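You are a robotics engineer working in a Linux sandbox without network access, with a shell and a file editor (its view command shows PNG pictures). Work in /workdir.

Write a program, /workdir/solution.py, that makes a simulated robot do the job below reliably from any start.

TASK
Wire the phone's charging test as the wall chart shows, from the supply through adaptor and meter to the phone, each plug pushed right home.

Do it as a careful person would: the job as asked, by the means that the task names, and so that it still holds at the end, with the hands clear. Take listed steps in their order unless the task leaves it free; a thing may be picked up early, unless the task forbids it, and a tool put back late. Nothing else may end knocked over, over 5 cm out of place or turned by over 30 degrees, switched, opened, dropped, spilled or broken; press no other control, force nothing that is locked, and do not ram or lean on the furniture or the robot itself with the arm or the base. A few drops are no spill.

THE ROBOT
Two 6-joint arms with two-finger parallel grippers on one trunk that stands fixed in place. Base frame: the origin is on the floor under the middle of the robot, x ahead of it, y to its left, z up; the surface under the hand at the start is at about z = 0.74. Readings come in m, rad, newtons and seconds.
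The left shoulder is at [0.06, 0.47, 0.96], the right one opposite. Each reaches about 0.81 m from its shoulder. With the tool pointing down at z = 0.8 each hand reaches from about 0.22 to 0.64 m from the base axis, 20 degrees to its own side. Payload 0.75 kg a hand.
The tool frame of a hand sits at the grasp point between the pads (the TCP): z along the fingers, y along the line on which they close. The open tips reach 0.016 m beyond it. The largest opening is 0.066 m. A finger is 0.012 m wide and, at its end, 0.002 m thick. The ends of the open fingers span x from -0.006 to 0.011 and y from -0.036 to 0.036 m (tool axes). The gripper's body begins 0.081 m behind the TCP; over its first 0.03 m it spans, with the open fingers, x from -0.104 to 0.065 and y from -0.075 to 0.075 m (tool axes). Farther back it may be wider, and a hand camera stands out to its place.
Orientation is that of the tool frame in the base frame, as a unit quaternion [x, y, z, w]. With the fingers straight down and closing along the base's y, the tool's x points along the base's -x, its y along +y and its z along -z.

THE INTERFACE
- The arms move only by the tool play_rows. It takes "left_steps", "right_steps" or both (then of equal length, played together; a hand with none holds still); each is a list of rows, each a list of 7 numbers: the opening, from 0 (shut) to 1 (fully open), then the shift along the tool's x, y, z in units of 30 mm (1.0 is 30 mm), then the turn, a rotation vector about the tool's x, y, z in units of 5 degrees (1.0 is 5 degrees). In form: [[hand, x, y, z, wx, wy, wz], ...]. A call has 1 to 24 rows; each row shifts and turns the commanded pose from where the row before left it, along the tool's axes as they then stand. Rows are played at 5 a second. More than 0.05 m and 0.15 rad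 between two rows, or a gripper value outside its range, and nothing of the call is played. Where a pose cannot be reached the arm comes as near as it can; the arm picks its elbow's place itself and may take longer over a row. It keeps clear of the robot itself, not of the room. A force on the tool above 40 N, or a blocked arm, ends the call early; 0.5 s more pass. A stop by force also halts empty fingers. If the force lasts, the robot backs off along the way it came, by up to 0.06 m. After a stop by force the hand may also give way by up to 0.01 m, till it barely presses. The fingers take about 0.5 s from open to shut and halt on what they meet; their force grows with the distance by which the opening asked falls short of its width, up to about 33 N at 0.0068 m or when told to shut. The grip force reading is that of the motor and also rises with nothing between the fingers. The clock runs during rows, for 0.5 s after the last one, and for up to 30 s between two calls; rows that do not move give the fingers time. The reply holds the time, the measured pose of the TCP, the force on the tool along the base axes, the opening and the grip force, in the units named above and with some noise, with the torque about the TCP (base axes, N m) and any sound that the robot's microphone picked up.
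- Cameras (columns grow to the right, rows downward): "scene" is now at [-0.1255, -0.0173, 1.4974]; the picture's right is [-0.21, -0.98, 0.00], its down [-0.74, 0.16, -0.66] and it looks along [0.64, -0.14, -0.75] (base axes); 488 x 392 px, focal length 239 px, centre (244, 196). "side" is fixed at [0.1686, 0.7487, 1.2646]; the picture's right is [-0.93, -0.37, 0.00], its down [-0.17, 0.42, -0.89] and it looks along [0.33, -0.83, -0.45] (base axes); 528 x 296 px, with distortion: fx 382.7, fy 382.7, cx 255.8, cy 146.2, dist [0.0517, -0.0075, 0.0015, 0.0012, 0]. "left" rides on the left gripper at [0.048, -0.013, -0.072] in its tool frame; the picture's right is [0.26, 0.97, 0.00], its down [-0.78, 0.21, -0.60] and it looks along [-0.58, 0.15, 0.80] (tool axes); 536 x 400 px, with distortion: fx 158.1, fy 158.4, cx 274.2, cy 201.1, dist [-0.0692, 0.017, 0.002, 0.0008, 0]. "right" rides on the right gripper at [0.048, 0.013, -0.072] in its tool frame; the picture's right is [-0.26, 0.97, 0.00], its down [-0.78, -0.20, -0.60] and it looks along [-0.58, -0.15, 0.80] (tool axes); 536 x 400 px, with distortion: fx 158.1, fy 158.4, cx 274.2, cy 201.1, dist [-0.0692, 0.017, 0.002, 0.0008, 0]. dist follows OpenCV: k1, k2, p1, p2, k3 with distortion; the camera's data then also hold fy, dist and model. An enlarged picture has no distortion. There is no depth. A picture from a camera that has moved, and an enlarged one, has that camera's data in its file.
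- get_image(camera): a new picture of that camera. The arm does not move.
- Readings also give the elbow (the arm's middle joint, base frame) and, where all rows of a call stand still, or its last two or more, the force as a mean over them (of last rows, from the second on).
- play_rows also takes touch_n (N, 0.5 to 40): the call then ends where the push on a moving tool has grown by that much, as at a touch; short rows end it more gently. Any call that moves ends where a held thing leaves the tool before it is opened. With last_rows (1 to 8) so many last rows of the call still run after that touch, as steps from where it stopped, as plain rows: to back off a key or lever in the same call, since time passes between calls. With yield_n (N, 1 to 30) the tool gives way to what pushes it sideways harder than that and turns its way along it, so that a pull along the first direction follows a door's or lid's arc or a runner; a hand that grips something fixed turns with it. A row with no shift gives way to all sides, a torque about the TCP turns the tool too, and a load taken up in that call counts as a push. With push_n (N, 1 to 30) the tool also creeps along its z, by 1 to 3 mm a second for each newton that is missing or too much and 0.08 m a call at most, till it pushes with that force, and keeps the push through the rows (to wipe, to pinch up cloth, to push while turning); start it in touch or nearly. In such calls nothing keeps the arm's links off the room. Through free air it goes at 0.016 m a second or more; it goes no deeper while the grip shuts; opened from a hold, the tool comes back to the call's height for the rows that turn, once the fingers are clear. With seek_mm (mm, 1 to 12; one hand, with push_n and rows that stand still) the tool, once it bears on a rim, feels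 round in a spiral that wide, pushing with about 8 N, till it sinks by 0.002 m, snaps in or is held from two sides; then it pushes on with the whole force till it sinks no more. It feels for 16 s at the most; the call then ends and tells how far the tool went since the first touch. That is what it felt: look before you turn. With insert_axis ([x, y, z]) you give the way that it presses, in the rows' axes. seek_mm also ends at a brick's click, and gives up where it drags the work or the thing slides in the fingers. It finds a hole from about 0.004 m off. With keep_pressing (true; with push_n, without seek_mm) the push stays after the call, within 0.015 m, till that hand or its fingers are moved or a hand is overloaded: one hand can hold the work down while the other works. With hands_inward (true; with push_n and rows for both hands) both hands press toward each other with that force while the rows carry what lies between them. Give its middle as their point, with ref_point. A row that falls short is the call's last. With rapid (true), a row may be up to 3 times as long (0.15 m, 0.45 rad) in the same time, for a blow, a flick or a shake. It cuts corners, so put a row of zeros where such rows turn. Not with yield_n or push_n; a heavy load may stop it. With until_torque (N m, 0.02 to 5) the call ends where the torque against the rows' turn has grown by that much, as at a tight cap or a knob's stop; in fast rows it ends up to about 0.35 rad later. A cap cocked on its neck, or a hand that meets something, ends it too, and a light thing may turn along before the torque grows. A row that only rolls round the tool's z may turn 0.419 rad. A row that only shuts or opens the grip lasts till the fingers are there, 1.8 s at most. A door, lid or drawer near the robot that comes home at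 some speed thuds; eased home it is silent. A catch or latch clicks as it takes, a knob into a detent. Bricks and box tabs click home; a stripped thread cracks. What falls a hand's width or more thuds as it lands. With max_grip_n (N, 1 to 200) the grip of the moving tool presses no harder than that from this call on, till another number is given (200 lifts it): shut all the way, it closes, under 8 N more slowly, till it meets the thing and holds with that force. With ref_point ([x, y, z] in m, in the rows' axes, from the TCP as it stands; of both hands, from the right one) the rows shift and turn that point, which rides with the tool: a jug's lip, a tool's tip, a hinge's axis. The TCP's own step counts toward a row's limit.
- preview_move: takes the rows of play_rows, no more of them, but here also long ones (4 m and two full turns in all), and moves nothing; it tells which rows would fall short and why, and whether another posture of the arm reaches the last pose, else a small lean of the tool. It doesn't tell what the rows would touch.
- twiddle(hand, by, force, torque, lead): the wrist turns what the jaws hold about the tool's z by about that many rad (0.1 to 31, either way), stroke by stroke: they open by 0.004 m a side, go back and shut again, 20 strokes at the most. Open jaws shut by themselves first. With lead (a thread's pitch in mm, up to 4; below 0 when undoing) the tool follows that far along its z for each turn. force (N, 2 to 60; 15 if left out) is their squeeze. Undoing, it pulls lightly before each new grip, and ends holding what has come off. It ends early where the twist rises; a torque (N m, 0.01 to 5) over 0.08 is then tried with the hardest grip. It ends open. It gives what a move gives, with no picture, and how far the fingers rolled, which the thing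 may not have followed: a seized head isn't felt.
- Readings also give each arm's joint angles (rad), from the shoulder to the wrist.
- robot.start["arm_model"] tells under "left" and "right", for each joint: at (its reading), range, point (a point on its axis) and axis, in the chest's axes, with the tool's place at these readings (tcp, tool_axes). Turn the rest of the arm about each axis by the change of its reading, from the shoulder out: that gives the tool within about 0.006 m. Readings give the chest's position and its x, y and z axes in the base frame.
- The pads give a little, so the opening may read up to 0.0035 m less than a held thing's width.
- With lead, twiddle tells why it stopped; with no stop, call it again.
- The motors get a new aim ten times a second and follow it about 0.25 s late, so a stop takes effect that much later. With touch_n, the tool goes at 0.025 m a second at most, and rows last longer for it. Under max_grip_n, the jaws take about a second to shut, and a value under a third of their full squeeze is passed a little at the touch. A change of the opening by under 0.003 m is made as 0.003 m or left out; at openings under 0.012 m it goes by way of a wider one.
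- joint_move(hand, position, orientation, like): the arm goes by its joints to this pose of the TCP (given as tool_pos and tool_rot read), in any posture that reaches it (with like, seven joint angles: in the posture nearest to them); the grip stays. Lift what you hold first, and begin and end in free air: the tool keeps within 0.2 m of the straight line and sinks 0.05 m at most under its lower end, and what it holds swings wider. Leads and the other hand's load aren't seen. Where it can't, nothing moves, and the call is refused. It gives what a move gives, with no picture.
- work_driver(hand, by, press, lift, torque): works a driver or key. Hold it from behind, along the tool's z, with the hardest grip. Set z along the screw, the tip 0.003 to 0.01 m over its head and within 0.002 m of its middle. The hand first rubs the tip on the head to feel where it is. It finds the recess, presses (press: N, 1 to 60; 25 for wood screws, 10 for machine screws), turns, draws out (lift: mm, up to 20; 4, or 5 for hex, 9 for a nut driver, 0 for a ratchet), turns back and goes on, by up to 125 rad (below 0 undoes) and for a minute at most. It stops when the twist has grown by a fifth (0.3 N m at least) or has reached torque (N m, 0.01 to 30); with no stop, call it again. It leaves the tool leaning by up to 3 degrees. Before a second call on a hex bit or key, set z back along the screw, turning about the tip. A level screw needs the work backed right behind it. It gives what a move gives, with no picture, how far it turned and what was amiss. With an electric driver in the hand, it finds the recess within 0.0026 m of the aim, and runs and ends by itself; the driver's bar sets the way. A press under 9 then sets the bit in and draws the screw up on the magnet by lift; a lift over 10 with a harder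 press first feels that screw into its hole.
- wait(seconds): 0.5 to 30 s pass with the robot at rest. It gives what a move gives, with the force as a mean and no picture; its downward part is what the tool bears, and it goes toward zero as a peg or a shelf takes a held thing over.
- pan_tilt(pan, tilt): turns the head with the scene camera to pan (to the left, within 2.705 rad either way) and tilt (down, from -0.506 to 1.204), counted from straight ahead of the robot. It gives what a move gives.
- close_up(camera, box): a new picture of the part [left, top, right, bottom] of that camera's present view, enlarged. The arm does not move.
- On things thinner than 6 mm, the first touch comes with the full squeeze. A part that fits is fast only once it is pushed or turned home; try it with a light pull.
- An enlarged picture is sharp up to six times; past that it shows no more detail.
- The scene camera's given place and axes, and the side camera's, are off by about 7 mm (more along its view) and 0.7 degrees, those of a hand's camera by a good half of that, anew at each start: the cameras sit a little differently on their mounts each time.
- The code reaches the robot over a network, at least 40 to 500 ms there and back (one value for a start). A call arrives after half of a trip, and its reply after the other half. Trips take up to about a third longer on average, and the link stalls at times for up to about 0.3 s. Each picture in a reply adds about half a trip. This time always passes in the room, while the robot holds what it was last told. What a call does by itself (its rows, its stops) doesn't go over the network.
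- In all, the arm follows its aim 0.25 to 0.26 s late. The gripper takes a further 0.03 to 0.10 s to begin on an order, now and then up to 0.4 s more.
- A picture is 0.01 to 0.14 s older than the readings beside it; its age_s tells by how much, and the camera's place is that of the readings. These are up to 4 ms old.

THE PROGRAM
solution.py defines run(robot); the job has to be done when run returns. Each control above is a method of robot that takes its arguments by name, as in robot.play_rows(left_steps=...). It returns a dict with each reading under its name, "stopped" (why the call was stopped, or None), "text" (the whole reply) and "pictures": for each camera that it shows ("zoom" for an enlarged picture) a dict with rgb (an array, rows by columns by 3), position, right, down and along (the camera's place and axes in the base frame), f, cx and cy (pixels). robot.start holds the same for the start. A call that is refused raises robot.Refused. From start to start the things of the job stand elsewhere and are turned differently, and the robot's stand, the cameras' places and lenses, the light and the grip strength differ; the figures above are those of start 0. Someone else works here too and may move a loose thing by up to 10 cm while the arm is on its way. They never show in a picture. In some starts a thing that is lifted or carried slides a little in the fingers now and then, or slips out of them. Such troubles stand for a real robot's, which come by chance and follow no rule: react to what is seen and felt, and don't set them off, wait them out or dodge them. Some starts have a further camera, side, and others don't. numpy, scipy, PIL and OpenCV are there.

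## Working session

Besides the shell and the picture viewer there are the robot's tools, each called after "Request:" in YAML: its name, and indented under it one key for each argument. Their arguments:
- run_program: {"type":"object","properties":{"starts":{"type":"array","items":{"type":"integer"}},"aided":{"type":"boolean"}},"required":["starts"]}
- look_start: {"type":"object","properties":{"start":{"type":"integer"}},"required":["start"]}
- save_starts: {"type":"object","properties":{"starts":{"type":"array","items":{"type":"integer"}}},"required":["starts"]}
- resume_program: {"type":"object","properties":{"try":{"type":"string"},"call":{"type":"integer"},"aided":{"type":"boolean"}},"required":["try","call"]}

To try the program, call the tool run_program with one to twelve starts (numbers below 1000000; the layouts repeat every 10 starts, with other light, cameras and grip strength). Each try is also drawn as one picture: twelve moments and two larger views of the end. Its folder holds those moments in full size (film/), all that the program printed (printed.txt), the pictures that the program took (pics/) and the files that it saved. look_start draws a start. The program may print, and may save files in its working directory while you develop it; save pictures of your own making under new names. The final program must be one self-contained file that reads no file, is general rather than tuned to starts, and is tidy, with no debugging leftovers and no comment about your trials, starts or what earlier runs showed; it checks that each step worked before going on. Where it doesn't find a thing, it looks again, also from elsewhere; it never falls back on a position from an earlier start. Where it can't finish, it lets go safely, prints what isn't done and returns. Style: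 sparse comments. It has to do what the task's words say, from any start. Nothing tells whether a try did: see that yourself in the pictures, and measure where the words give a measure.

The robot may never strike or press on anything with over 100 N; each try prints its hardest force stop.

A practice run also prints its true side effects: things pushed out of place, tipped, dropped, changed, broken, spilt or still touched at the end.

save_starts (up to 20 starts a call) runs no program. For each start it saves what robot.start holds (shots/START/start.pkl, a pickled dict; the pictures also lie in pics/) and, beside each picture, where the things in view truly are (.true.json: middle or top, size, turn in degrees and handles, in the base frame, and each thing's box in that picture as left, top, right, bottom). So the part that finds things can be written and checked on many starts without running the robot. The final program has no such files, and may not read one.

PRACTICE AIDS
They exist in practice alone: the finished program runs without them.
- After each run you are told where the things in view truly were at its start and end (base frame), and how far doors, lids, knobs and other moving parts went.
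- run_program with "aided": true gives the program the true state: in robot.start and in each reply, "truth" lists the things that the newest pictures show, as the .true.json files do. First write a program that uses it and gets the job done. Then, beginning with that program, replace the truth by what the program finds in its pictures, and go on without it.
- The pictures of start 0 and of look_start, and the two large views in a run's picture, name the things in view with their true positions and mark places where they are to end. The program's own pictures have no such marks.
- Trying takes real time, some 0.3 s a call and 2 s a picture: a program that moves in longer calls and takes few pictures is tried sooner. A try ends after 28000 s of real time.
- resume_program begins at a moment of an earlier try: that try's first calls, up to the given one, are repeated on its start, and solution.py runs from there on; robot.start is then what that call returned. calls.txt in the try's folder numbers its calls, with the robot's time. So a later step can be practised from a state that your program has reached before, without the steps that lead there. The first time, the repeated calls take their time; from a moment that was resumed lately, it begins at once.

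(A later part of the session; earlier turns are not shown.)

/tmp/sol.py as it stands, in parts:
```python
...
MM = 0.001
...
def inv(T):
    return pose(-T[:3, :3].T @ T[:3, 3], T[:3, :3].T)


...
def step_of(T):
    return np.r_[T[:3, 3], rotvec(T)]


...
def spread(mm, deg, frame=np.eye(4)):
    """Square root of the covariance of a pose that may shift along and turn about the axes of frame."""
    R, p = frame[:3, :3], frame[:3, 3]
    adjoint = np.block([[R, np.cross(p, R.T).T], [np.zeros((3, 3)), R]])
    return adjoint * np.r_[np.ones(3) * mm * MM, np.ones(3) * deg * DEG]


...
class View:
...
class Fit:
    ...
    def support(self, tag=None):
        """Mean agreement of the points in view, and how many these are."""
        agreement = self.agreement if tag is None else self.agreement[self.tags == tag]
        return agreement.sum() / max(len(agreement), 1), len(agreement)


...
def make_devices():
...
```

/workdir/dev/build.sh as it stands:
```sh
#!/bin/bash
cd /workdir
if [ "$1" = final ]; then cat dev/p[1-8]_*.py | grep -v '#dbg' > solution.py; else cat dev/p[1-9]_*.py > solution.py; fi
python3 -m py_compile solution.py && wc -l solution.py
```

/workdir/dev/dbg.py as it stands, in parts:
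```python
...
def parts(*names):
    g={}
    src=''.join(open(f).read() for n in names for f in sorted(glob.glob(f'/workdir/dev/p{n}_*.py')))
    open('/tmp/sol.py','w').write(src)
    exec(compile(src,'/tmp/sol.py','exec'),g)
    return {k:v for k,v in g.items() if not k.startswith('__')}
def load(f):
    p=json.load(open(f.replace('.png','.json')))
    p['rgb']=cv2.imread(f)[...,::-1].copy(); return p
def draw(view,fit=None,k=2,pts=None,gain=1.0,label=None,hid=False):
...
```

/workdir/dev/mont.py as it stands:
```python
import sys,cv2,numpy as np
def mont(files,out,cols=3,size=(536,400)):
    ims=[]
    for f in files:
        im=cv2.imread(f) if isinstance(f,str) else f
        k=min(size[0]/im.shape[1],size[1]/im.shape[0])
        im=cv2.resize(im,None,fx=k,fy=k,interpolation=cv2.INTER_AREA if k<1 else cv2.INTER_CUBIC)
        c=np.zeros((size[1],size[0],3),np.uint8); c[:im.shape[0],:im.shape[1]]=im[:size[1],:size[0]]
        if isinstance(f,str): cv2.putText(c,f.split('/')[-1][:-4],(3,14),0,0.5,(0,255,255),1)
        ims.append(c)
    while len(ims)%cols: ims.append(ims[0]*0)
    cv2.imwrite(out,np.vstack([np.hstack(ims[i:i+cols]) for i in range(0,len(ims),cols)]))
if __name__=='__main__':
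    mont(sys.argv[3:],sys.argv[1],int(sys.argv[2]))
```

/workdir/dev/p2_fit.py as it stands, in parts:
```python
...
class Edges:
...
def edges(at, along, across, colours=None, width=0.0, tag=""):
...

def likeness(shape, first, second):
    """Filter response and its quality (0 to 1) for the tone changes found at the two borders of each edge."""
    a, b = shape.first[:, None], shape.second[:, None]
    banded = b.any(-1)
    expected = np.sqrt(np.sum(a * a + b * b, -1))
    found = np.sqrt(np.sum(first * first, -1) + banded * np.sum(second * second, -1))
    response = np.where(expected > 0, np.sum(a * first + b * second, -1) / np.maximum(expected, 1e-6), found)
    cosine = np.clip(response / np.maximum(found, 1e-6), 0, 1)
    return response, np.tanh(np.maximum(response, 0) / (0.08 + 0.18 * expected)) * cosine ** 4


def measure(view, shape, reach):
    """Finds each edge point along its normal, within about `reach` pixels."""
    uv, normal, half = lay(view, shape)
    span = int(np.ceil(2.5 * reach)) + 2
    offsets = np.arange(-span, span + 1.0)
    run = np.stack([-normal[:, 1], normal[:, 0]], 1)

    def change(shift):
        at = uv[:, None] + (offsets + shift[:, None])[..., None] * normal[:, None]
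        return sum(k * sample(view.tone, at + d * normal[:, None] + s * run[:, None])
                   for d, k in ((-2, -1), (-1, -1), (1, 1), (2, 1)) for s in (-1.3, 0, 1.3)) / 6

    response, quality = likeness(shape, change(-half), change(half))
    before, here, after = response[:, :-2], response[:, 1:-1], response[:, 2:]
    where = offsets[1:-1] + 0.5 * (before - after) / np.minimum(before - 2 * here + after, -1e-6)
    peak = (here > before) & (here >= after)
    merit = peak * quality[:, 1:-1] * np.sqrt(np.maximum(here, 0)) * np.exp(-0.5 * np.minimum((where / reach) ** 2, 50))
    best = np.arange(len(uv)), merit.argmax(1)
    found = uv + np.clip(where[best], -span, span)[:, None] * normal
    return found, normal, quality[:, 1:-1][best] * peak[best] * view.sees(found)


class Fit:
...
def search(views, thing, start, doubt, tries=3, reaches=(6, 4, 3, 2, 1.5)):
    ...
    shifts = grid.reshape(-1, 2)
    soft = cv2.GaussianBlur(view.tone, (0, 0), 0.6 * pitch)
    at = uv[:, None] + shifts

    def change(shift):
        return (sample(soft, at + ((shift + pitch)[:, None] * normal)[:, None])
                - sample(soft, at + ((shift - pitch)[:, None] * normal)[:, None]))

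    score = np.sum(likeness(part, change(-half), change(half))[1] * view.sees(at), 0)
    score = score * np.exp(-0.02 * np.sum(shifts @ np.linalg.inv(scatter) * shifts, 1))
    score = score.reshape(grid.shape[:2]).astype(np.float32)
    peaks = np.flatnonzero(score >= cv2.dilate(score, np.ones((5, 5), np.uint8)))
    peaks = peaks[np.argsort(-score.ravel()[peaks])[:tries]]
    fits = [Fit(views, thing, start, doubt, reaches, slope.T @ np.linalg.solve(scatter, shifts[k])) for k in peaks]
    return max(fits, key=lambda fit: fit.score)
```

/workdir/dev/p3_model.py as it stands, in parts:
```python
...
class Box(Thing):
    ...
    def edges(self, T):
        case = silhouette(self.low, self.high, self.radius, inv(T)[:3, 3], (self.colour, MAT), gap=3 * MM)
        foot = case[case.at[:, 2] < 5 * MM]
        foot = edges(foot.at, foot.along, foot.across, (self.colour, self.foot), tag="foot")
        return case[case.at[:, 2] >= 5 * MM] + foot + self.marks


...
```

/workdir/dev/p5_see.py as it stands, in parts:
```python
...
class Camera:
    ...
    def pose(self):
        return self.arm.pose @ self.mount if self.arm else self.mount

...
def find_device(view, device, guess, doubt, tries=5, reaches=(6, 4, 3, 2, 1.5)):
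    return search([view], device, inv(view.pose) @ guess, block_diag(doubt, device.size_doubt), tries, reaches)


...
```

```bash
cd /workdir; cat dev/p5_see.py dev/p6_job.py dev/p9_dbg.py dev/dbg.py
```

```text
# ---------------------------------------------------------------- looking

PAINTS = {"mat": [MAT, (115, 66, 22), (62, 35, 12)], "black": [(45, 44, 40), (30, 25, 20)],
          "red": [(176, 48, 36), (100, 24, 16)], "white": [(215, 215, 215), (135, 130, 125)],
          "green": [(50, 140, 70), (34, 100, 56), (16, 50, 22)], "blue": [(55, 100, 180), BLUE],
          "yellow": [(220, 185, 30), YELLOW], "bench": [(67, 120, 92)]}
HUES = np.array([[0.2, 0.2, 0.2], [1, -1, 0], [0, 1, -1]], np.float32)


def paint_share(view, paint):
    """For each pixel, how surely it has this colour; the mat sets the white balance."""
    hues, mat = view.tone @ HUES.T, tone(MAT) @ HUES.T
    on_mat = np.all(np.abs(hues - mat) < (0.6, 0.22, 0.4), -1)
    if on_mat.mean() > 0.03:
        hues = hues + (mat - np.percentile(hues[on_mat], 50, axis=0)).astype(np.float32)
    near = {name: sum(np.exp(-np.sum((hues - tone(shade) @ HUES.T) ** 2, -1) / 0.1) for shade in shades)
            for name, shades in PAINTS.items()}
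    return near[paint] / (sum(near.values()) + 1e-3) * (view.hidden == 0)


class Camera:
    def __init__(self, robot, name, arm=None):
        self.robot, self.name, self.arm = robot, name, arm
        self.wide = View(robot.start["pictures"][name])
        self.mount = inv(arm.pose) @ self.wide.pose if arm else self.wide.pose

    @property
    def pose(self):
        return self.arm.pose @ self.mount if self.arm else self.mount

    def zoom(self, point, half):
        """An enlarged view round a point; `half` is the tangent of half its width."""
        size = self.wide.size
        extent = np.minimum(half * self.wide.f[0] * size / size[0], size / 2)
        middle = np.clip(self.wide.pixels(carry(inv(self.pose), point)), extent, size - extent)
        reply = self.robot.close_up(camera=self.name, box=np.r_[middle - extent, middle + extent].tolist())
        view = View(reply["pictures"]["zoom"])
        view.pose = self.pose
        return view

    def hide_fingers(self, view):
        for body in Fingers(self.arm.gap).bodies:
            view.hide(carry(inv(self.mount), body), 0.006)
        return view


def plug_stencil(plug, yaw, cell):
    """Weights that sum to about 1.3 over a plug seen from above and to far less over a cord or a patch."""
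    grid = np.arange(-24, 25) * cell
    x, y = np.moveaxis(np.stack(np.meshgrid(grid, grid, indexing="ij"), -1) @ rot(yaw * Z)[:2, :2], -1, 0)
    ahead, aside = np.abs(x) - plug.length / 2, np.abs(y) - plug.width / 2
    outside = np.maximum(ahead, aside)
    zones = ((1, outside < 0),
             (-1, (outside > 5 * MM) & (outside < 10 * MM) & ((x > -plug.length / 2) | (np.abs(y) > 7 * MM))),
             (0.3, (x < 0) & (ahead > 3 * MM) & (ahead < 13 * MM) & (np.abs(y) < 2.3 * MM)),
             (-0.3, (x > 0) & (ahead > 5 * MM) & (ahead < 13 * MM) & (np.abs(y) < 3 * MM)))
    return sum(weight * zone / zone.sum() for weight, zone in zones).astype(np.float32)


def plug_guesses(view, colour, plug, middle, reach, allowed, count=4):
    """Poses on the table, within reach of middle, at which something of the plug's colour and shape lies."""
    cell, height = 1.4 * MM, TABLE + plug.height / 2
    grid = np.arange(-reach - 0.03, reach + 0.03, cell)
    places = np.stack(np.meshgrid(middle[0] + grid, middle[1] + grid, [height], indexing="ij"), -1)[:, :, 0]
    uv = view.pixels(carry(inv(view.pose), places))
    share = (sample(paint_share(view, colour), uv) * view.sees(uv, 1)).astype(np.float32)
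    yaws = np.arange(-180, 180, 12) * DEG
    scores = np.array([cv2.filter2D(share, -1, plug_stencil(plug, yaw, cell)) for yaw in yaws])
    best = scores.max(0) * allowed(places)
    peaks = np.argwhere((best >= cv2.dilate(best, np.ones((15, 15), np.uint8))) & (best > 0.5))
    guesses = []
    for i, j in sorted(peaks, key=lambda k: -best[tuple(k)])[:count]:
        centre = pose(places[i, j], rot(yaws[scores[:, i, j].argmax()] * Z))
        guesses.append((best[i, j], centre @ pose(plug.length / 2 * X)))
    return guesses


def find_device(view, device, guess, doubt, tries=5, reaches=(6, 4, 3, 2, 1.5)):
    return search([view], device, inv(view.pose) @ guess, block_diag(doubt, device.size_doubt), tries, reaches)


def heading(T):
    return np.arctan2(T[1, 0], T[0, 0])


def levelled(T, height):
    return pose((T[0, 3], T[1, 3], height), rot(heading(T) * Z))


# ---------------------------------------------------------------- the job

WIRING = [("black", TEST, "supply", "-"), ("black", TEST, "adaptor", "-"),
          ("red", TEST, "supply", "+"), ("red", TEST, "adaptor", "+"),
          ("white", WIDE, "adaptor", "OUT"), ("white", NARROW, "meter", "IN"),
          ("green", WIDE, "meter", "OUT"), ("green", NARROW, "phone", "IN")]
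PAD = MM * np.array([3.7, 0, 15.5])
DECK_FRONT, DECK_TOP = 0.18, 0.83
HAND = np.array([(x, y, z) for x in np.linspace(-0.104, 0.065, 12) for y in np.linspace(-0.075, 0.075, 9)
                 for z in (-0.081, -0.111)] + [(0.05, y, z) for y in (-0.04, 0.04) for z in (-0.06, -0.15, -0.2)])


def hold(pitch, flip=0.0):
    """Where a plug lies in the tool's frame when it is taken with the fingers at this pitch."""
    axes = tool_axes(pitch, flip)
    return inv(pose(-11 * MM * X - axes @ PAD, axes))


class Job:
    def __init__(self, robot):
        self.robot = robot
        self.arms = [Arm(robot, "left"), Arm(robot, "right")]
        self.cameras = {arm: Camera(robot, arm.side, arm) for arm in self.arms}
        self.scene = Camera(robot, "scene")
        self.devices = {device.name: device for device in make_devices()}

    # ---- getting ready

    def calibrate(self, arm):
        """Finds how the camera sits on the hand from where it sees the finger tips."""
        camera = self.cameras[arm]
        for place in ((0.33, 0.16), (0.30, 0.22), (0.34, 0.10), (0.28, 0.14)):
            arm.opening = 0.04
            arm.jump(arm.solve(pose((place[0], arm.sign * place[1], 0.93), tool_axes(0)), (0.8, 0.4, 1.4, 0, 1.3, 0.8)))
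            arm.grip(0.04)
            view = camera.zoom(carry(arm.pose, PAD), 0.45)
            fit = search([view], Fingers(arm.gap), inv(camera.mount), spread(4, 0.4, camera.mount), 8, (12, 8, 5, 3, 2, 1.5))
            sketch("fingers", view, fit, fit.state)  #dbg
            if fit.support()[0] > 0.5:
                camera.mount = inv(fit.pose)
                break
        arm.jump(arm.rest)

    def aim_head(self, pan, tilt):
        self.robot.pan_tilt(pan=pan, tilt=tilt)
        view = View(self.robot.get_image(camera="scene")["pictures"]["scene"])
        self.scene.mount = view.pose
        return view

    def survey(self):
        wide = self.aim_head(0.0, 0.8)
        grid = np.stack(np.meshgrid(np.arange(0.3, 0.8, 0.004), np.arange(-0.6, 0.6, 0.004), [TABLE + 0.05], indexing="ij"), -1)[:, :, 0]
        uv = wide.pixels(carry(inv(wide.pose), grid))
        middles = []
        for paint, size in (("blue", (30, 38)), ("yellow", (28, 28))):
            share = cv2.blur(sample(paint_share(wide, paint), uv), size[::-1])
            middles.append(grid[share > 0.97 * share.max()].mean(0))
        row = pose((middles[0][0], middles[0][1], TABLE)) @ pose(-0.035 * X)
        doubt = spread((20, 12, 0), (0, 0, 4))
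        for name, aside in (("adaptor", 0), ("meter", -0.194), ("supply", 0.19), ("phone", -0.358)):
            device, guess = self.devices[name], row @ pose(aside * Y)
            view = self.scene.zoom(carry(guess, (0.04, 0, 0.05)), 0.19)
            loose = np.hstack([doubt, spread((4, 4, 6), 0.5, inv(guess) @ view.pose) * (name == "adaptor")])
            fit = find_device(view, device, guess, loose, 8, (10, 8, 6, 4, 3, 2, 1.5))
            sketch(name, view, fit, (view.pose @ fit.pose)[:3, 3], guess[:3, 3], fit.size)  #dbg
            if fit.support()[0] < 0.3:
                raise Setback("the %s is not found" % name)
            device.pose = levelled(view.pose @ fit.pose, TABLE)
            if name == "adaptor":
                self.scene.mount = device.pose @ inv(fit.pose)
                row, doubt = device.pose, spread((6, 8, 1), (0.2, 0.2, 1))
            if name == "phone":
                device.width, device.length, device.stand = np.array([device.width, device.length, device.stand]) + fit.size
                device.size_doubt = np.diag([0.4, 1, 0.4]) * MM

    # ---- finding a plug on the table

    def on_open_table(self, places):
        """Leaves out the devices and what stands behind them."""
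        free = places[..., 0] > DECK_FRONT + 0.03
        for device in self.devices.values():
            local = carry(inv(device.pose), places)
            free &= (local[..., 0] < (0.005 if device.name == "phone" else -0.004)) | (np.abs(local[..., 1]) > device.high[1] + 0.05)
            free &= local[..., 0] < 0.06
        return free

    def spot(self, colour, plug, socket):
        """Looks for a loose plug with the head camera."""
        kinds = [TEST] if plug is TEST else [WIDE, NARROW]
        middle = np.array([0.36, socket[1, 3], TABLE])
        view = self.scene.zoom(middle, 0.36)
        rough = plug_guesses(view, colour, kinds[-1], middle, 0.36, self.on_open_table)
        note("rough", [(round(s, 2), G[:2, 3]) for s, G in rough])  #dbg
        found = []
        for _, near in rough[:2]:
            view = self.scene.zoom(near[:3, 3], 0.17)
            for score, guess in plug_guesses(view, colour, kinds[-1], near[:3, 3], 0.02, self.on_open_table, 1):
                fits = [Fit([view], kind, inv(view.pose) @ guess, spread((3, 3, 1), (3, 3, 8), pose(-kind.length / 2 * X)), (5, 3, 2, 1.5))
                        for kind in kinds]
                best = int(np.argmax([fit.support()[0] for fit in fits]))
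                sketch("spot", view, fits[best], round(score, 2), [round(f.support()[0], 2) for f in fits], kinds[best].kind, (view.pose @ fits[best].pose)[:3, 3], heading(view.pose @ fits[best].pose) / DEG)  #dbg
                if kinds[best] is plug and fits[best].support()[0] > 0.45 and score > 0.75:
                    found.append(levelled(view.pose @ fits[best].pose, TABLE + plug.height / 2))
        if not found:
            raise Setback("the %s %s plug is not found" % (colour, plug.kind))
        return max(found, key=lambda T: T[1, 3])

    # ---- planning

    def clearance(self, T):
        points = carry(T, np.vstack([HAND] + Fingers(0.03).bodies))
        gaps = [np.maximum(points[:, 0] - DECK_FRONT, points[:, 2] - DECK_TOP).min()]
        for device in self.devices.values():
            local = carry(inv(device.pose), points)
            gaps.append(np.maximum(device.low - local, local - device.high).max(1).min())
        return min(gaps)

    @staticmethod
    def strain(arm, q):
        """Grows near the stretched arm, the straight wrist and the joints' limits."""
        margin = np.minimum(q - arm.limits[:, 0], arm.limits[:, 1] - q)[[1, 3, 4, 5]]
        return 4 * max(0, 1.1 - q[2]) ** 2 + 30 * max(0, 0.3 - abs(q[4])) ** 2 + 5 * np.sum(np.maximum(0, 0.6 - margin) ** 2)

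    def plan(self, lying, socket):
        plans = []
        for arm in self.arms:
            for pitch in (40, 45, 35, 30, 25):
                held = hold(pitch * DEG)
                grasp, home = lying @ inv(held), socket @ inv(held)
                if self.clearance(grasp) < 5 * MM or self.clearance(home) < 3 * MM:
                    continue
                for first in arm.postures(grasp):
                    for last in arm.postures(shifted(home, 0.015 * X)):
                        cost = (abs(pitch - 40) / 40 + 0.5 * self.strain(arm, first) + self.strain(arm, last)
                                + 0.15 * abs(first[3] - last[3]) + 0.03 * abs(last[3]))
                        plans.append((cost, arm, held, first, last))
        if not plans:
            raise Setback("no way to take the plug")
        return min(plans, key=lambda plan: plan[0])[1:]

    # ---- picking up

    def pick(self, arm, colour, plug, lying, held, posture):
        camera = self.cameras[arm]
        arm.opening = plug.width + 0.016
        hover = arm.posture_for(shifted(lying @ inv(held), 0.06 * Z), posture)
        above = arm.solve(shifted(lying @ inv(held), (-0.03, 0, 0.17)), hover, strict=False)
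        arm.follow([above, hover], 0.035)
        view = camera.hide_fingers(camera.zoom(lying[:3, 3], 0.6))
        fits = [search([view], plug, inv(view.pose) @ guess, np.hstack([spread((3, 3, 2), (4, 4, 8), pose(-plug.length / 2 * X)),
                                                                        spread((0, 0, 9), 0, inv(guess) @ view.pose)[:, 2:3],
                                                                        np.r_[9 * MM * unit(carry(inv(guess), view.pose[:3, 3])), 0, 0, 0][:, None]]),
                       3, (12, 8, 5, 3, 2, 1.5))
                for _, guess in plug_guesses(view, colour, plug, lying[:3, 3], 0.035, lambda places: True, 2)]
        fit = max(fits, key=lambda fit: fit.score, default=None)
        sketch("hover", view, fit, fit and (view.pose @ fit.pose)[:3, 3] - lying[:3, 3], fit and rotvec(view.pose @ fit.pose @ inv(lying)) / DEG)  #dbg
        if fit is None or fit.support()[0] < 0.5:
            raise Setback("the plug is not where it was")
        lying = view.pose @ fit.pose
        for _ in range(3):
            arm.arrive(lying @ pose(0.014 * Z) @ inv(held), -Z, 0.015)
            view = camera.hide_fingers(camera.zoom(carry(lying, -0.015 * X), 0.42))
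            fit = search([view], plug, inv(view.pose) @ lying, spread(2.5, 2.5, pose(-plug.length / 2 * X)), 4, (12, 8, 5, 3, 2, 1.5))
            lying = view.pose @ fit.pose
            off = step_of(inv(lying) @ arm.pose @ held)
            sketch("pregrasp", view, fit, off[:3] / MM, off[3:] / DEG)  #dbg
            if fit.support()[0] < 0.5:
                raise Setback("the plug is not where it was")
            if np.abs(off[:2]).max() < 3 * MM and np.abs(off[3:]).max() < 5 * DEG:
                break
        arm.go(lying @ pose(-0.7 * MM * Z) @ inv(held), pace=0.006)
        arm.grip(0)
        note("gap", arm.gap, arm.force)  #dbg
        if abs(arm.gap + 1.1 * MM - plug.width) > 1.5 * MM:
            raise Setback("the fingers did not close on the plug")
        arm.go(shifted(arm.pose, (-0.005, 0, 0.03)), pace=0.01)
        return self.see_held(arm, plug, held, camera.zoom(carry(arm.pose, PAD), 0.4), True)

    def see_held(self, arm, plug, held, view, fresh=False):
        mount = self.cameras[arm].mount
        fingers = [Solid(body) for body in Fingers(arm.gap).bodies[:2]]
        plug.screen = lambda points: np.any([body.hides(carry(mount, points), mount[:3, 3]) for body in fingers], 0)
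        about_pad = pose(-11 * MM * X)
        try:
            if fresh:
                fit = search([view], plug, inv(mount) @ held, spread((2.5, 0.5, 2), (1.5, 6, 2), about_pad), 4, (12, 8, 5, 3, 2, 1.5))
            else:
                fit = Fit([view], plug, inv(mount) @ held, spread((1, 0.3, 0.7), (1, 2, 1), about_pad), (5, 3, 2, 1.5))
        finally:
            plug.screen = None
        change = step_of(inv(held) @ mount @ fit.pose)
        sketch("held", view, fit, change[:3] / MM, change[3:] / DEG)  #dbg
        if fit.support()[0] < 0.45:
            if not fresh:
                return self.see_held(arm, plug, held, view, True)
            raise Setback("the plug is not in the fingers")
        return mount @ fit.pose

    # ---- plugging in

    def look(self, arm, plug, held, device, label, place, mm, deg, half, centre):
        """Where the plug lies in the hand and where the device stands, from one picture."""
        camera = self.cameras[arm]
        view = camera.zoom(centre, half)
        held = self.see_held(arm, plug, held, view)
        camera.hide_fingers(view)
        for part in (plug.body, plug.sleeve, plug.cord, plug.metal):
            view.hide(carry(inv(camera.mount) @ held, part.corners), 0.004)
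        doubt = spread(mm, deg, pose(device.sockets[label]))
        fit = find_device(view, device, place, doubt, 8 if mm > 4 else 3, (10, 8, 5, 3, 2, 1.5) if mm > 4 else (8, 5, 3, 2, 1.5))
        change = step_of(inv(place @ pose(device.sockets[label])) @ view.pose @ fit.pose @ pose(device.sockets[label]))
        sketch("device", view, fit, change[:3] / MM, change[3:] / DEG, fit.support(label), fit.size / MM)  #dbg
        if fit.support()[0] < 0.3:
            raise Setback("the %s is not seen from the hand" % device.name)
        return held, view.pose @ fit.pose

    def insert(self, arm, plug, held, device, label, posture):
        place = device.pose

        def socket():
            return place @ pose(device.sockets[label])

        def tool(gap, up=0.0):
            return socket() @ pose((-plug.pin - gap, 0, up)) @ inv(held)

        lifted = arm.pose
        arm.follow(arm.line(shifted(lifted, (-0.015, 0, 0.05))) + [arm.posture_for(tool(0.04, 0.07), posture)], 0.02)
        held, place = self.look(arm, plug, held, device, label, place, 12, 3, 0.75, carry(socket(), 0.01 * Z))
        arm.go(tool(0.035))
        for gap, mm, deg in ((0.018, 3, 1.5), (0.004, 1.2, 0.7), (0.004, 1, 0.5), (0.004, 1, 0.5), (0.004, 1, 0.5)):
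            arm.arrive(tool(gap), socket()[:3, 0])
            held, place = self.look(arm, plug, held, device, label, place, mm, deg, 0.55, carry(arm.pose, PAD + 0.01 * X))
            off = step_of(inv(socket()) @ arm.pose @ held @ pose(plug.pin * X))
            note("OFF", off[:3] / MM, off[3:] / DEG)  #dbg
            if gap < 0.01 and np.abs(off[1:3]).max() < 0.4 * MM and np.abs(off[3:]).max() < 1.5 * DEG:
                break
        # experiment
        lag = arm.sag + arm.way * arm.FRICTION
        for depth in np.r_[2, plug.pin / MM + np.array([-3, 0, 3, 6, 9, 12, 15])] * MM:
            q = arm.posture_for(tool(-depth))
            arm.heard = ""
            ok = arm.play([arm.aim + (q + lag - arm.aim) * k / 3 for k in (1, 2, 3)])
            held, place = self.look(arm, plug, held, device, label, place, 1.5, 0.8, 0.55, carry(arm.pose, PAD + 0.01 * X))
            off = step_of(inv(socket()) @ arm.pose @ held)
            note("PUSH", round(depth / MM), off[:3] / MM, off[3:] / DEG, arm.force, (arm.aim - arm.q - lag) * 1000, [l for l in arm.heard.split("\n") if not l.startswith(("left", "right", "chest", "head", "clock"))])  #dbg
            if not ok:
                break
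        arm.go(arm.pose)

    def let_go(self, arm):
        arm.grip(arm.gap + 0.012)
        arm.go(arm.pose @ pose((-0.005, 0, -0.03)), shifted(arm.pose, (-0.05, 0, 0.12)))
        arm.follow([arm.rest], 0.035)

    def connect(self, colour, plug, name, label):
        device = self.devices[name]
        socket = device.pose @ pose(device.sockets[label])
        lying = self.spot(colour, plug, socket)
        arm, held, first, last = self.plan(lying, socket)
        note("plan", arm.side, np.arcsin(held[2, 0]) / DEG, first, last)  #dbg
        try:
            held = self.pick(arm, colour, plug, lying, held, first)
            self.insert(arm, plug, held, device, label, last)
        finally:
            self.let_go(arm)


def run(robot):
    robot = watch(robot)  #dbg
    job = Job(robot)
    for arm in job.arms:
        arm.jump(arm.rest)
    job.survey()
    for arm in job.arms:
        job.calibrate(arm)
    for step in WIRING:
        note("=====", step[0], step[1].kind, *step[2:])  #dbg
        try:
            job.connect(*step)
        except Setback as setback:
            print(setback)


import pickle as _pk, time as _time, os as _os
np.set_printoptions(precision=2, suppress=True, linewidth=200)
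_S = dict(n=0, k=0, log=open("log.txt", "w") if _os.path.basename(_os.getcwd()) != "workdir" else open("/tmp/log.txt", "w"), clock=0, calls=[])


def note(*a):
    with np.printoptions(precision=3 if any(isinstance(x, np.ndarray) and x.size and np.abs(x).max() < 0.7 for x in a) else 2):
        print("[%d %.0fs]" % (_S["n"], _S["clock"]), *[round(float(x), 4) if isinstance(x, (float, np.floating)) else tuple(round(float(y), 2) for y in x) if isinstance(x, tuple) else x for x in a], file=_S["log"], flush=True)


def sketch(name, view, fit, *a):
    _S["k"] += 1
    note("#%d" % _S["k"], name, fit and fit.support(), *a)
    im = (255 * (view.rgb[..., ::-1] / 255.0) ** 0.75).astype(np.uint8)
    im = np.ascontiguousarray(np.where(view.hidden[..., None] > 0, (im * 0.85 + np.array([30, 0, 20])).astype(np.uint8), im))
    if fit:
        for u, g in zip(np.vstack([v.pixels(at) for v, at in fit.drawn] + [np.zeros((0, 2))]), fit.agreement):
            if np.abs(u).max() < 3000:
                cv2.circle(im, (int(u[0] * 8), int(u[1] * 8)), 6, (255, 255, 0) if g > 0.35 else (255, 0, 255), -1, cv2.LINE_AA, 3)
    cv2.imwrite("s%03d_%s.jpg" % (_S["k"], name), im, [cv2.IMWRITE_JPEG_QUALITY, 88])


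class watch:
    def __init__(self, robot):
        self._r, self.start, self.Refused = robot, robot.start, robot.Refused

    def __getattr__(self, name):
        def call(**kw):
            r = getattr(self._r, name)(**kw)
            _S["n"] += 1
            _S["clock"] = r.get("clock", _S["clock"])
            extra = [l for l in r["text"].split("\n") if l and not l.startswith(("left", "right", "chest", "head", "clock"))]
            if extra and name in ("play_rows", "joint_move", "wait"):
                note("TEXT", extra)
            return r
        return call
import sys,json,glob,pickle,os,time
sys.path.insert(0,'/workdir/dev')
import numpy as np, cv2
np.set_printoptions(precision=4, suppress=True, linewidth=170)
from mont import mont
def parts(*names):
    g={}
    src=''.join(open(f).read() for n in names for f in sorted(glob.glob(f'/workdir/dev/p{n}_*.py')))
    open('/tmp/sol.py','w').write(src)
    exec(compile(src,'/tmp/sol.py','exec'),g)
    return {k:v for k,v in g.items() if not k.startswith('__')}
def load(f):
    p=json.load(open(f.replace('.png','.json')))
    p['rgb']=cv2.imread(f)[...,::-1].copy(); return p
def draw(view,fit=None,k=2,pts=None,gain=1.0,label=None,hid=False):
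    im=np.clip(255*(view.rgb[...,::-1]/255.0)**(1/gain),0,255).astype(np.uint8)
    if hid: im=np.where(view.hidden[...,None]>0,(im*0.7+np.array([50,0,50])).astype(np.uint8),im)
    im=cv2.resize(im,None,fx=k,fy=k,interpolation=cv2.INTER_CUBIC)
    def dot(u,c): cv2.circle(im,(int(((u[0]+.5)*k-.5)*8),int(((u[1]+.5)*k-.5)*8)),8,c,-1,cv2.LINE_AA,3)
    for ft in ([] if fit is None else fit if isinstance(fit,list) else [fit]):
        i=0
        for v,at in ft.drawn:
            if v is view:
                for u,a in zip(v.pixels(at),ft.agreement[i:i+len(at)]): dot(u,(255,255,0) if a>0.35 else (255,0,255))
            i+=len(at)
    if pts is not None:
        for u in pts:
            if np.all(np.abs(u)<5000): dot(u,(0,255,0))
    if label: cv2.putText(im,label,(3,16*k),0,0.5*k,(255,255,255),k)
    return im
```

```bash
cd /workdir; python3 dev/mont.py /tmp/m.png 2 runs/011_start11/s001_adaptor.jpg runs/011_start11/s002_meter.jpg runs/011_start11/pics/005_scene.png; cat shots/11/pics/000_scene.true.json 2>/dev/null | head -c 2500; ls shots/11 shots/11/pics
```

```text
{"time_s": 0.0, "things": [{"name": "black lead", "centre": [0.273, 0.124, 0.743], "corners": [[0.213, 0.097, 0.742], [0.353, 0.073, 0.745], [0.363, 0.152, 0.745], [0.227, 0.165, 0.742]], "top_z": 0.746, "box": [163, 217, 188, 254]}, {"name": "black test plug", "centre": [0.392, 0.148, 0.745], "size": [0.011, 0.011, 0.044], "yaw": -98.0, "tilt": 90, "foot_top_z": [0.74, 0.751], "box": [164, 209, 168, 220]}, {"name": "black test plug", "centre": [0.381, 0.069, 0.745], "size": [0.011, 0.011, 0.044], "yaw": -98.0, "tilt": 90, "foot_top_z": [0.74, 0.751]}, {"name": "red lead", "centre": [0.361, -0.029, 0.743], "corners": [[0.297, -0.018, 0.742], [0.312, -0.073, 0.742], [0.455, -0.048, 0.745], [0.436, 0.03,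 0.745]], "top_z": 0.746, "box": [194, 190, 225, 224]}, {"name": "red test plug", "centre": [0.464, 0.036, 0.745], "size": [0.011, 0.011, 0.044], "yaw": -76.0, "tilt": 90, "foot_top_z": [0.74, 0.751]}, {"name": "red test plug", "centre": [0.483, -0.041, 0.745], "size": [0.011, 0.011, 0.044], "yaw": -76.0, "tilt": 90, "foot_top_z": [0.74, 0.751]}, {"name": "white lead", "centre": [0.325, -0.245, 0.742], "corners": [[0.264, -0.224, 0.742], [0.278, -0.293, 0.742], [0.421, -0.262, 0.744], [0.401, -0.185, 0.744]], "top_z": 0.745, "box": [245, 185, 279, 218]}, {"name": "white wide plug", "centre": [0.424, -0.179, 0.744], "size": [0.017, 0.009, 0.033], "yaw": -76.0, "tilt": 90, "foot_top_z": [0.74, 0.749]}, {"name": "white narrow plug", "centre": [0.443, -0.257, 0.744], "size": [0.013, 0.008, 0.03], "yaw": -76.0, "tilt": 90, "foot_top_z": [0.74, 0.748]}, {"name": "green lead", "centre": [0.322, -0.383, 0.742], "corners": [[0.263, -0.355, 0.742], [0.268, -0.422, 0.742], [0.414, -0.416, 0.744], [0.407, -0.336, 0.744]], "top_z": 0.745, "box": [277, 179, 309, 210]}, {"name": "green wide plug", "centre": [0.43, -0.335, 0.744], "size": [0.017, 0.009, 0.033], "yaw": -85.0, "tilt": 90, "foot_top_z": [0.74, 0.749]}, {"name": "green narrow plug", "centre": [0.436, -0.414, 0.744], "size": [0.013, 0.008, 0.03], "yaw": -85.0, "tilt": 90, "foot_top_z": [0.74, 0.748]}]}shots/11:
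pics
start.pkl

shots/11/pics:
000_left.json
000_left.png
000_left.true.json
000_right.json
000_right.png
000_right.true.json
000_scene.json
000_scene.png
000_scene.true.json
000_side.json
000_side.png
000_side.true.json
```

View /tmp/m.png

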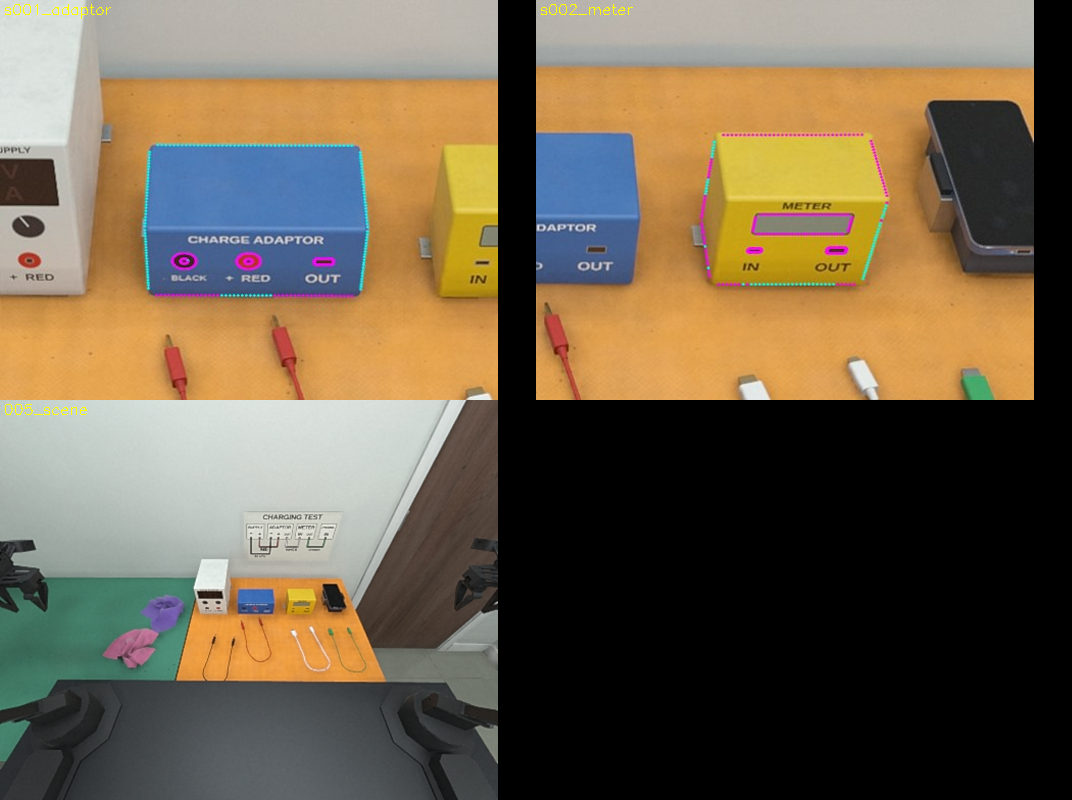

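```bash
cd /workdir; cat > dev/t2.py <<'E'
from dbg import *
g=parts(1,2,3,4,5); globals().update(g)
d='runs/011_start11/pics/'
devs={x.name:x for x in make_devices()}
va=View(load(d+'006_zoom.png')); vm=View(load(d+'007_zoom.png'))
ims=[]
for v,name,guess in ((va,'adaptor',pose((0.53,-0.03,0.74))),(vm,'meter',pose((0.53,-0.22,0.74)))):
    doubt=np.hstack([spread((20,12,0),(0,0,4)),spread((4,4,6),0.5,inv(guess)@v.pose)])
    fit=find_device(v,devs[name],guess,doubt,8,(10,8,6,4,3,2,1.5))
    T=v.pose@fit.pose
    print(name,fit.support(),step_of(T),fit.state,[(t,fit.support(t)) for t in set(fit.tags)])
    ims.append(draw(v,fit,2))
    print(v.pose)
cv2.imwrite('/tmp/m.png',np.hstack(ims))
E
python3 dev/t2.py
```

```text
adaptor (np.float64(0.4564919070020301), 324) [ 0.5185 -0.0294  0.7507 -0.0031 -0.0089 -0.0072] [-0.7784  0.1912  0.      0.      0.     -0.1119 -0.064  -0.356  -0.8837  1.0183  0.2059 -0.2929] [(np.str_('case'), (np.float64(0.843786906876762), 145)), (np.str_('foot'), (np.float64(0.2706064774292286), 49)), (np.str_('OUT'), (np.float64(0.06537071211010595), 42)), (np.str_('+'), (np.float64(0.1449576208717333), 44)), (np.str_('-'), (np.float64(0.07206485796623463), 44))]
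[[ 0.0015 -0.7168  0.6972 -0.1206]
 [-1.     -0.0011  0.0011  0.0002]
 [-0.     -0.6972 -0.7168  1.5021]
 [ 0.      0.      0.      1.    ]]
meter (np.float64(0.20216797054000188), 312) [ 0.515  -0.2234  0.7532 -0.0011 -0.009   0.0033] [-0.8952 -0.1328  0.      0.      0.      0.0648  0.044  -0.5793 -1.2787  1.0345  0.1873  0.0132] [(np.str_('case'), (np.float64(0.2564600972418435), 109)), (np.str_('foot'), (np.float64(0.36936633994004103), 53)), (np.str_('OUT'), (np.float64(0.05203997446524196), 42)), (np.str_('IN'), (np.float64(0.06477970541499492), 28)), (np.str_('display'), (np.float64(0.14432911891421824), 80))]
[[ 0.0015 -0.7168  0.6972 -0.1206]
 [-1.     -0.0011  0.0011  0.0002]
 [-0.     -0.6972 -0.7168  1.5021]
 [ 0.      0.      0.      1.    ]]
```

View /tmp/m.png

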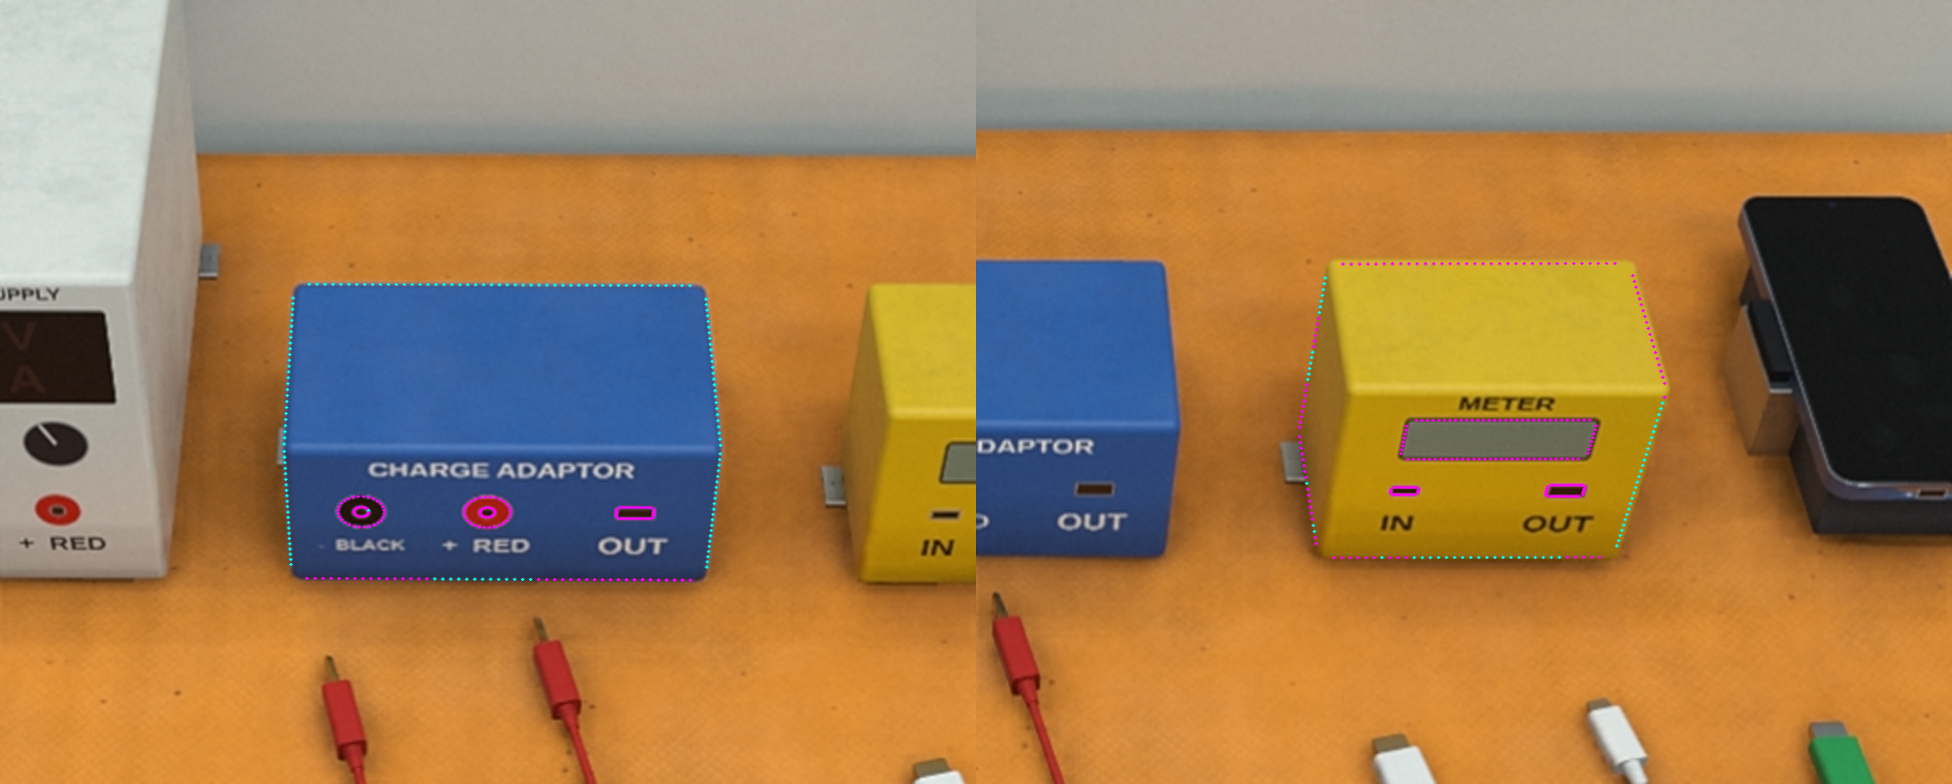

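```bash
cd /workdir; python3 - <<'E'
import re
p='dev/p2_fit.py'; s=open(p).read()
s=s.replace('''def likeness(shape, first, second):
    """Filter response and its quality (0 to 1) for the tone changes found at the two borders of each edge."""
    a, b = shape.first[:, None], shape.second[:, None]
    banded = b.any(-1)
''','''def likeness(shape, first, second, half):
    """Filter response and its quality (0 to 1) for the tone changes found at the two borders of each edge."""
    banded, blur = shape.second.any(-1)[:, None], np.exp(-half ** 2 / 1.2)[:, None]
    a = (shape.first + blur * shape.second)[:, None]
    b = (banded * (shape.second + blur * shape.first))[:, None]
''')
s=s.replace("likeness(shape, change(-half), change(half))","likeness(shape, change(-half), change(half), half)")
s=s.replace("likeness(part, change(-half), change(half))[1]","likeness(part, change(-half), change(half), half / pitch)[1]")
open(p,'w').write(s)
p='dev/p3_model.py'; s=open(p).read()
s=s.replace('''        foot = case[case.at[:, 2] < 5 * MM]
        foot = edges(foot.at, foot.along, foot.across, (self.colour, self.foot), tag="foot")
        return case[case.at[:, 2] >= 5 * MM] + foot + self.marks
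''','''        low, high = case.at[:, 2] < 5 * MM, case.at[:, 2] > self.high[2] - self.radius
        foot, top = case[low], case[high]
        return (case[~low & ~high] + edges(foot.at, foot.along, foot.across, (self.colour, self.foot), tag="foot")
                + edges(top.at, top.along, top.across, tag="top") + self.marks)
''')
open(p,'w').write(s)
E
python3 dev/t2.py | grep -v '^ *\['; dev/build.sh
```

```text
adaptor (np.float64(0.6618229227825562), 324) [ 0.5184 -0.0294  0.7509 -0.0035 -0.0091 -0.0071] [-0.7893  0.2123  0.      0.      0.     -0.1115 -0.071  -0.3643 -0.9013  1.0388  0.2368 -0.3368] [(np.str_('foot'), (np.float64(0.27028924720122277), 49)), (np.str_('top'), (np.float64(0.9895530049940868), 101)), (np.str_('OUT'), (np.float64(0.6042724722628252), 42)), (np.str_('case'), (np.float64(0.7694591999722042), 44)), (np.str_('+'), (np.float64(0.5576514205767087), 44)), (np.str_('-'), (np.float64(0.39702930057033275), 44))]
meter (np.float64(0.647095443796477), 312) [ 0.5081 -0.2209  0.7616 -0.0001 -0.0193 -0.0003] [-1.5573  0.0011  0.      0.      0.      0.0138 -0.0009 -0.6558 -1.6815  2.2062  0.1155  0.0932] [(np.str_('display'), (np.float64(0.9110074994066052), 80)), (np.str_('foot'), (np.float64(0.3814657524579918), 53)), (np.str_('OUT'), (np.float64(0.4362724335869385), 42)), (np.str_('IN'), (np.float64(0.6930511964077606), 28)), (np.str_('case'), (np.float64(0.351614746746427), 56)), (np.str_('top'), (np.float64(0.9693621151666078), 53))]
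1087 solution.py
```

Request:
run_program:
  starts: [11]

```text
start 11: the program crashed; ended at 281 s after 210 calls; force stops 3, the hardest at 57 N; side effects: none; picture: runs/012_start11/film.png
truly, at the start (base frame, m): black lead middle [0.273, 0.124, 0.743]; black test plug middle [0.392, 0.148, 0.745], turned -98.0 degrees; black test plug middle [0.381, 0.069, 0.745], turned -98.0 degrees; red lead middle [0.361, -0.029, 0.743]; red test plug middle [0.464, 0.036, 0.745], turned -76.0 degrees; red test plug middle [0.483, -0.041, 0.745], turned -76.0 degrees; white lead middle [0.325, -0.245, 0.742]; white wide plug middle [0.424, -0.179, 0.744], turned -76.0 degrees; white narrow plug middle [0.443, -0.257, 0.744], turned -76.0 degrees; green lead middle [0.322, -0.383, 0.742]; green wide plug middle [0.43, -0.335, 0.744], turned -85.0 degrees; green narrow plug middle [0.436, -0.414, 0.744], turned -85.0 degrees
truly, at the end (base frame, m): black lead middle [0.358, 0.181, 0.753]; black test plug middle [0.514, 0.193, 0.782], turned -90.0 degrees; black test plug middle [0.383, 0.063, 0.745], turned -127.0 degrees; red lead middle [0.392, 0.068, 0.753]; red test plug middle [0.514, 0.142, 0.782], turned -90.0 degrees; red test plug middle [0.485, -0.042, 0.745], turned -111.0 degrees; white lead middle [0.397, -0.132, 0.742]; white wide plug middle [0.505, -0.072, 0.744], turned -80.0 degrees; white narrow plug middle [0.51, -0.174, 0.744], turned -90.0 degrees; green lead middle [0.322, -0.383, 0.742]; green wide plug middle [0.43, -0.335, 0.744], turned -85.0 degrees; green narrow plug middle [0.436, -0.414, 0.744], turned -85.0 degrees; pink polishing cloth middle [0.34, 0.456, 0.758], its own corners [[0.343, 0.375,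 0.741], [0.279, 0.469, 0.741], [0.308, 0.567, 0.752], [0.385, 0.403, 0.741]], 38% lying open
no way to take the plug
no way to take the plug
the right hand met something
Traceback (most recent call last):
  File "solution.py", line 1030, in connect
    held = self.pick(arm, colour, plug, lying, held, first)
  File "solution.py", line 926, in pick
    raise Setback("the plug is not where it was")
<run_path>.Setback: the plug is not where it was

During handling of the above exception, another exception occurred:

Traceback (most recent call last):
  File "solution.py", line 1047, in run
    job.connect(*step)
    ~~~~~~~~~~~^^^^^^^
  File "solution.py", line 1033, in connect
    self.let_go(arm)
    ~~~~~~~~~~~^^^^^
  File "solution.py", line 1019, in let_go
    arm.grip(arm.gap + 0.012)
    ~~~~~~~~^^^^^^^^^^^^^^^^^
  File "solution.py", line 677, in grip
    self.play([self.aim] * 4, self.q)
    ~~~~~~~~~^^^^^^^^^^^^^^^^^^^^^^^^
  File "solution.py", line 616, in play
    reply = self.robot.play_rows(**{self.side + "_steps": rows}, **options)
  File "solution.py", line 1080, in call
    r = getattr(self._r, name)(**kw)
Refused: row 1 steps farther than a row can; nothing moved
```

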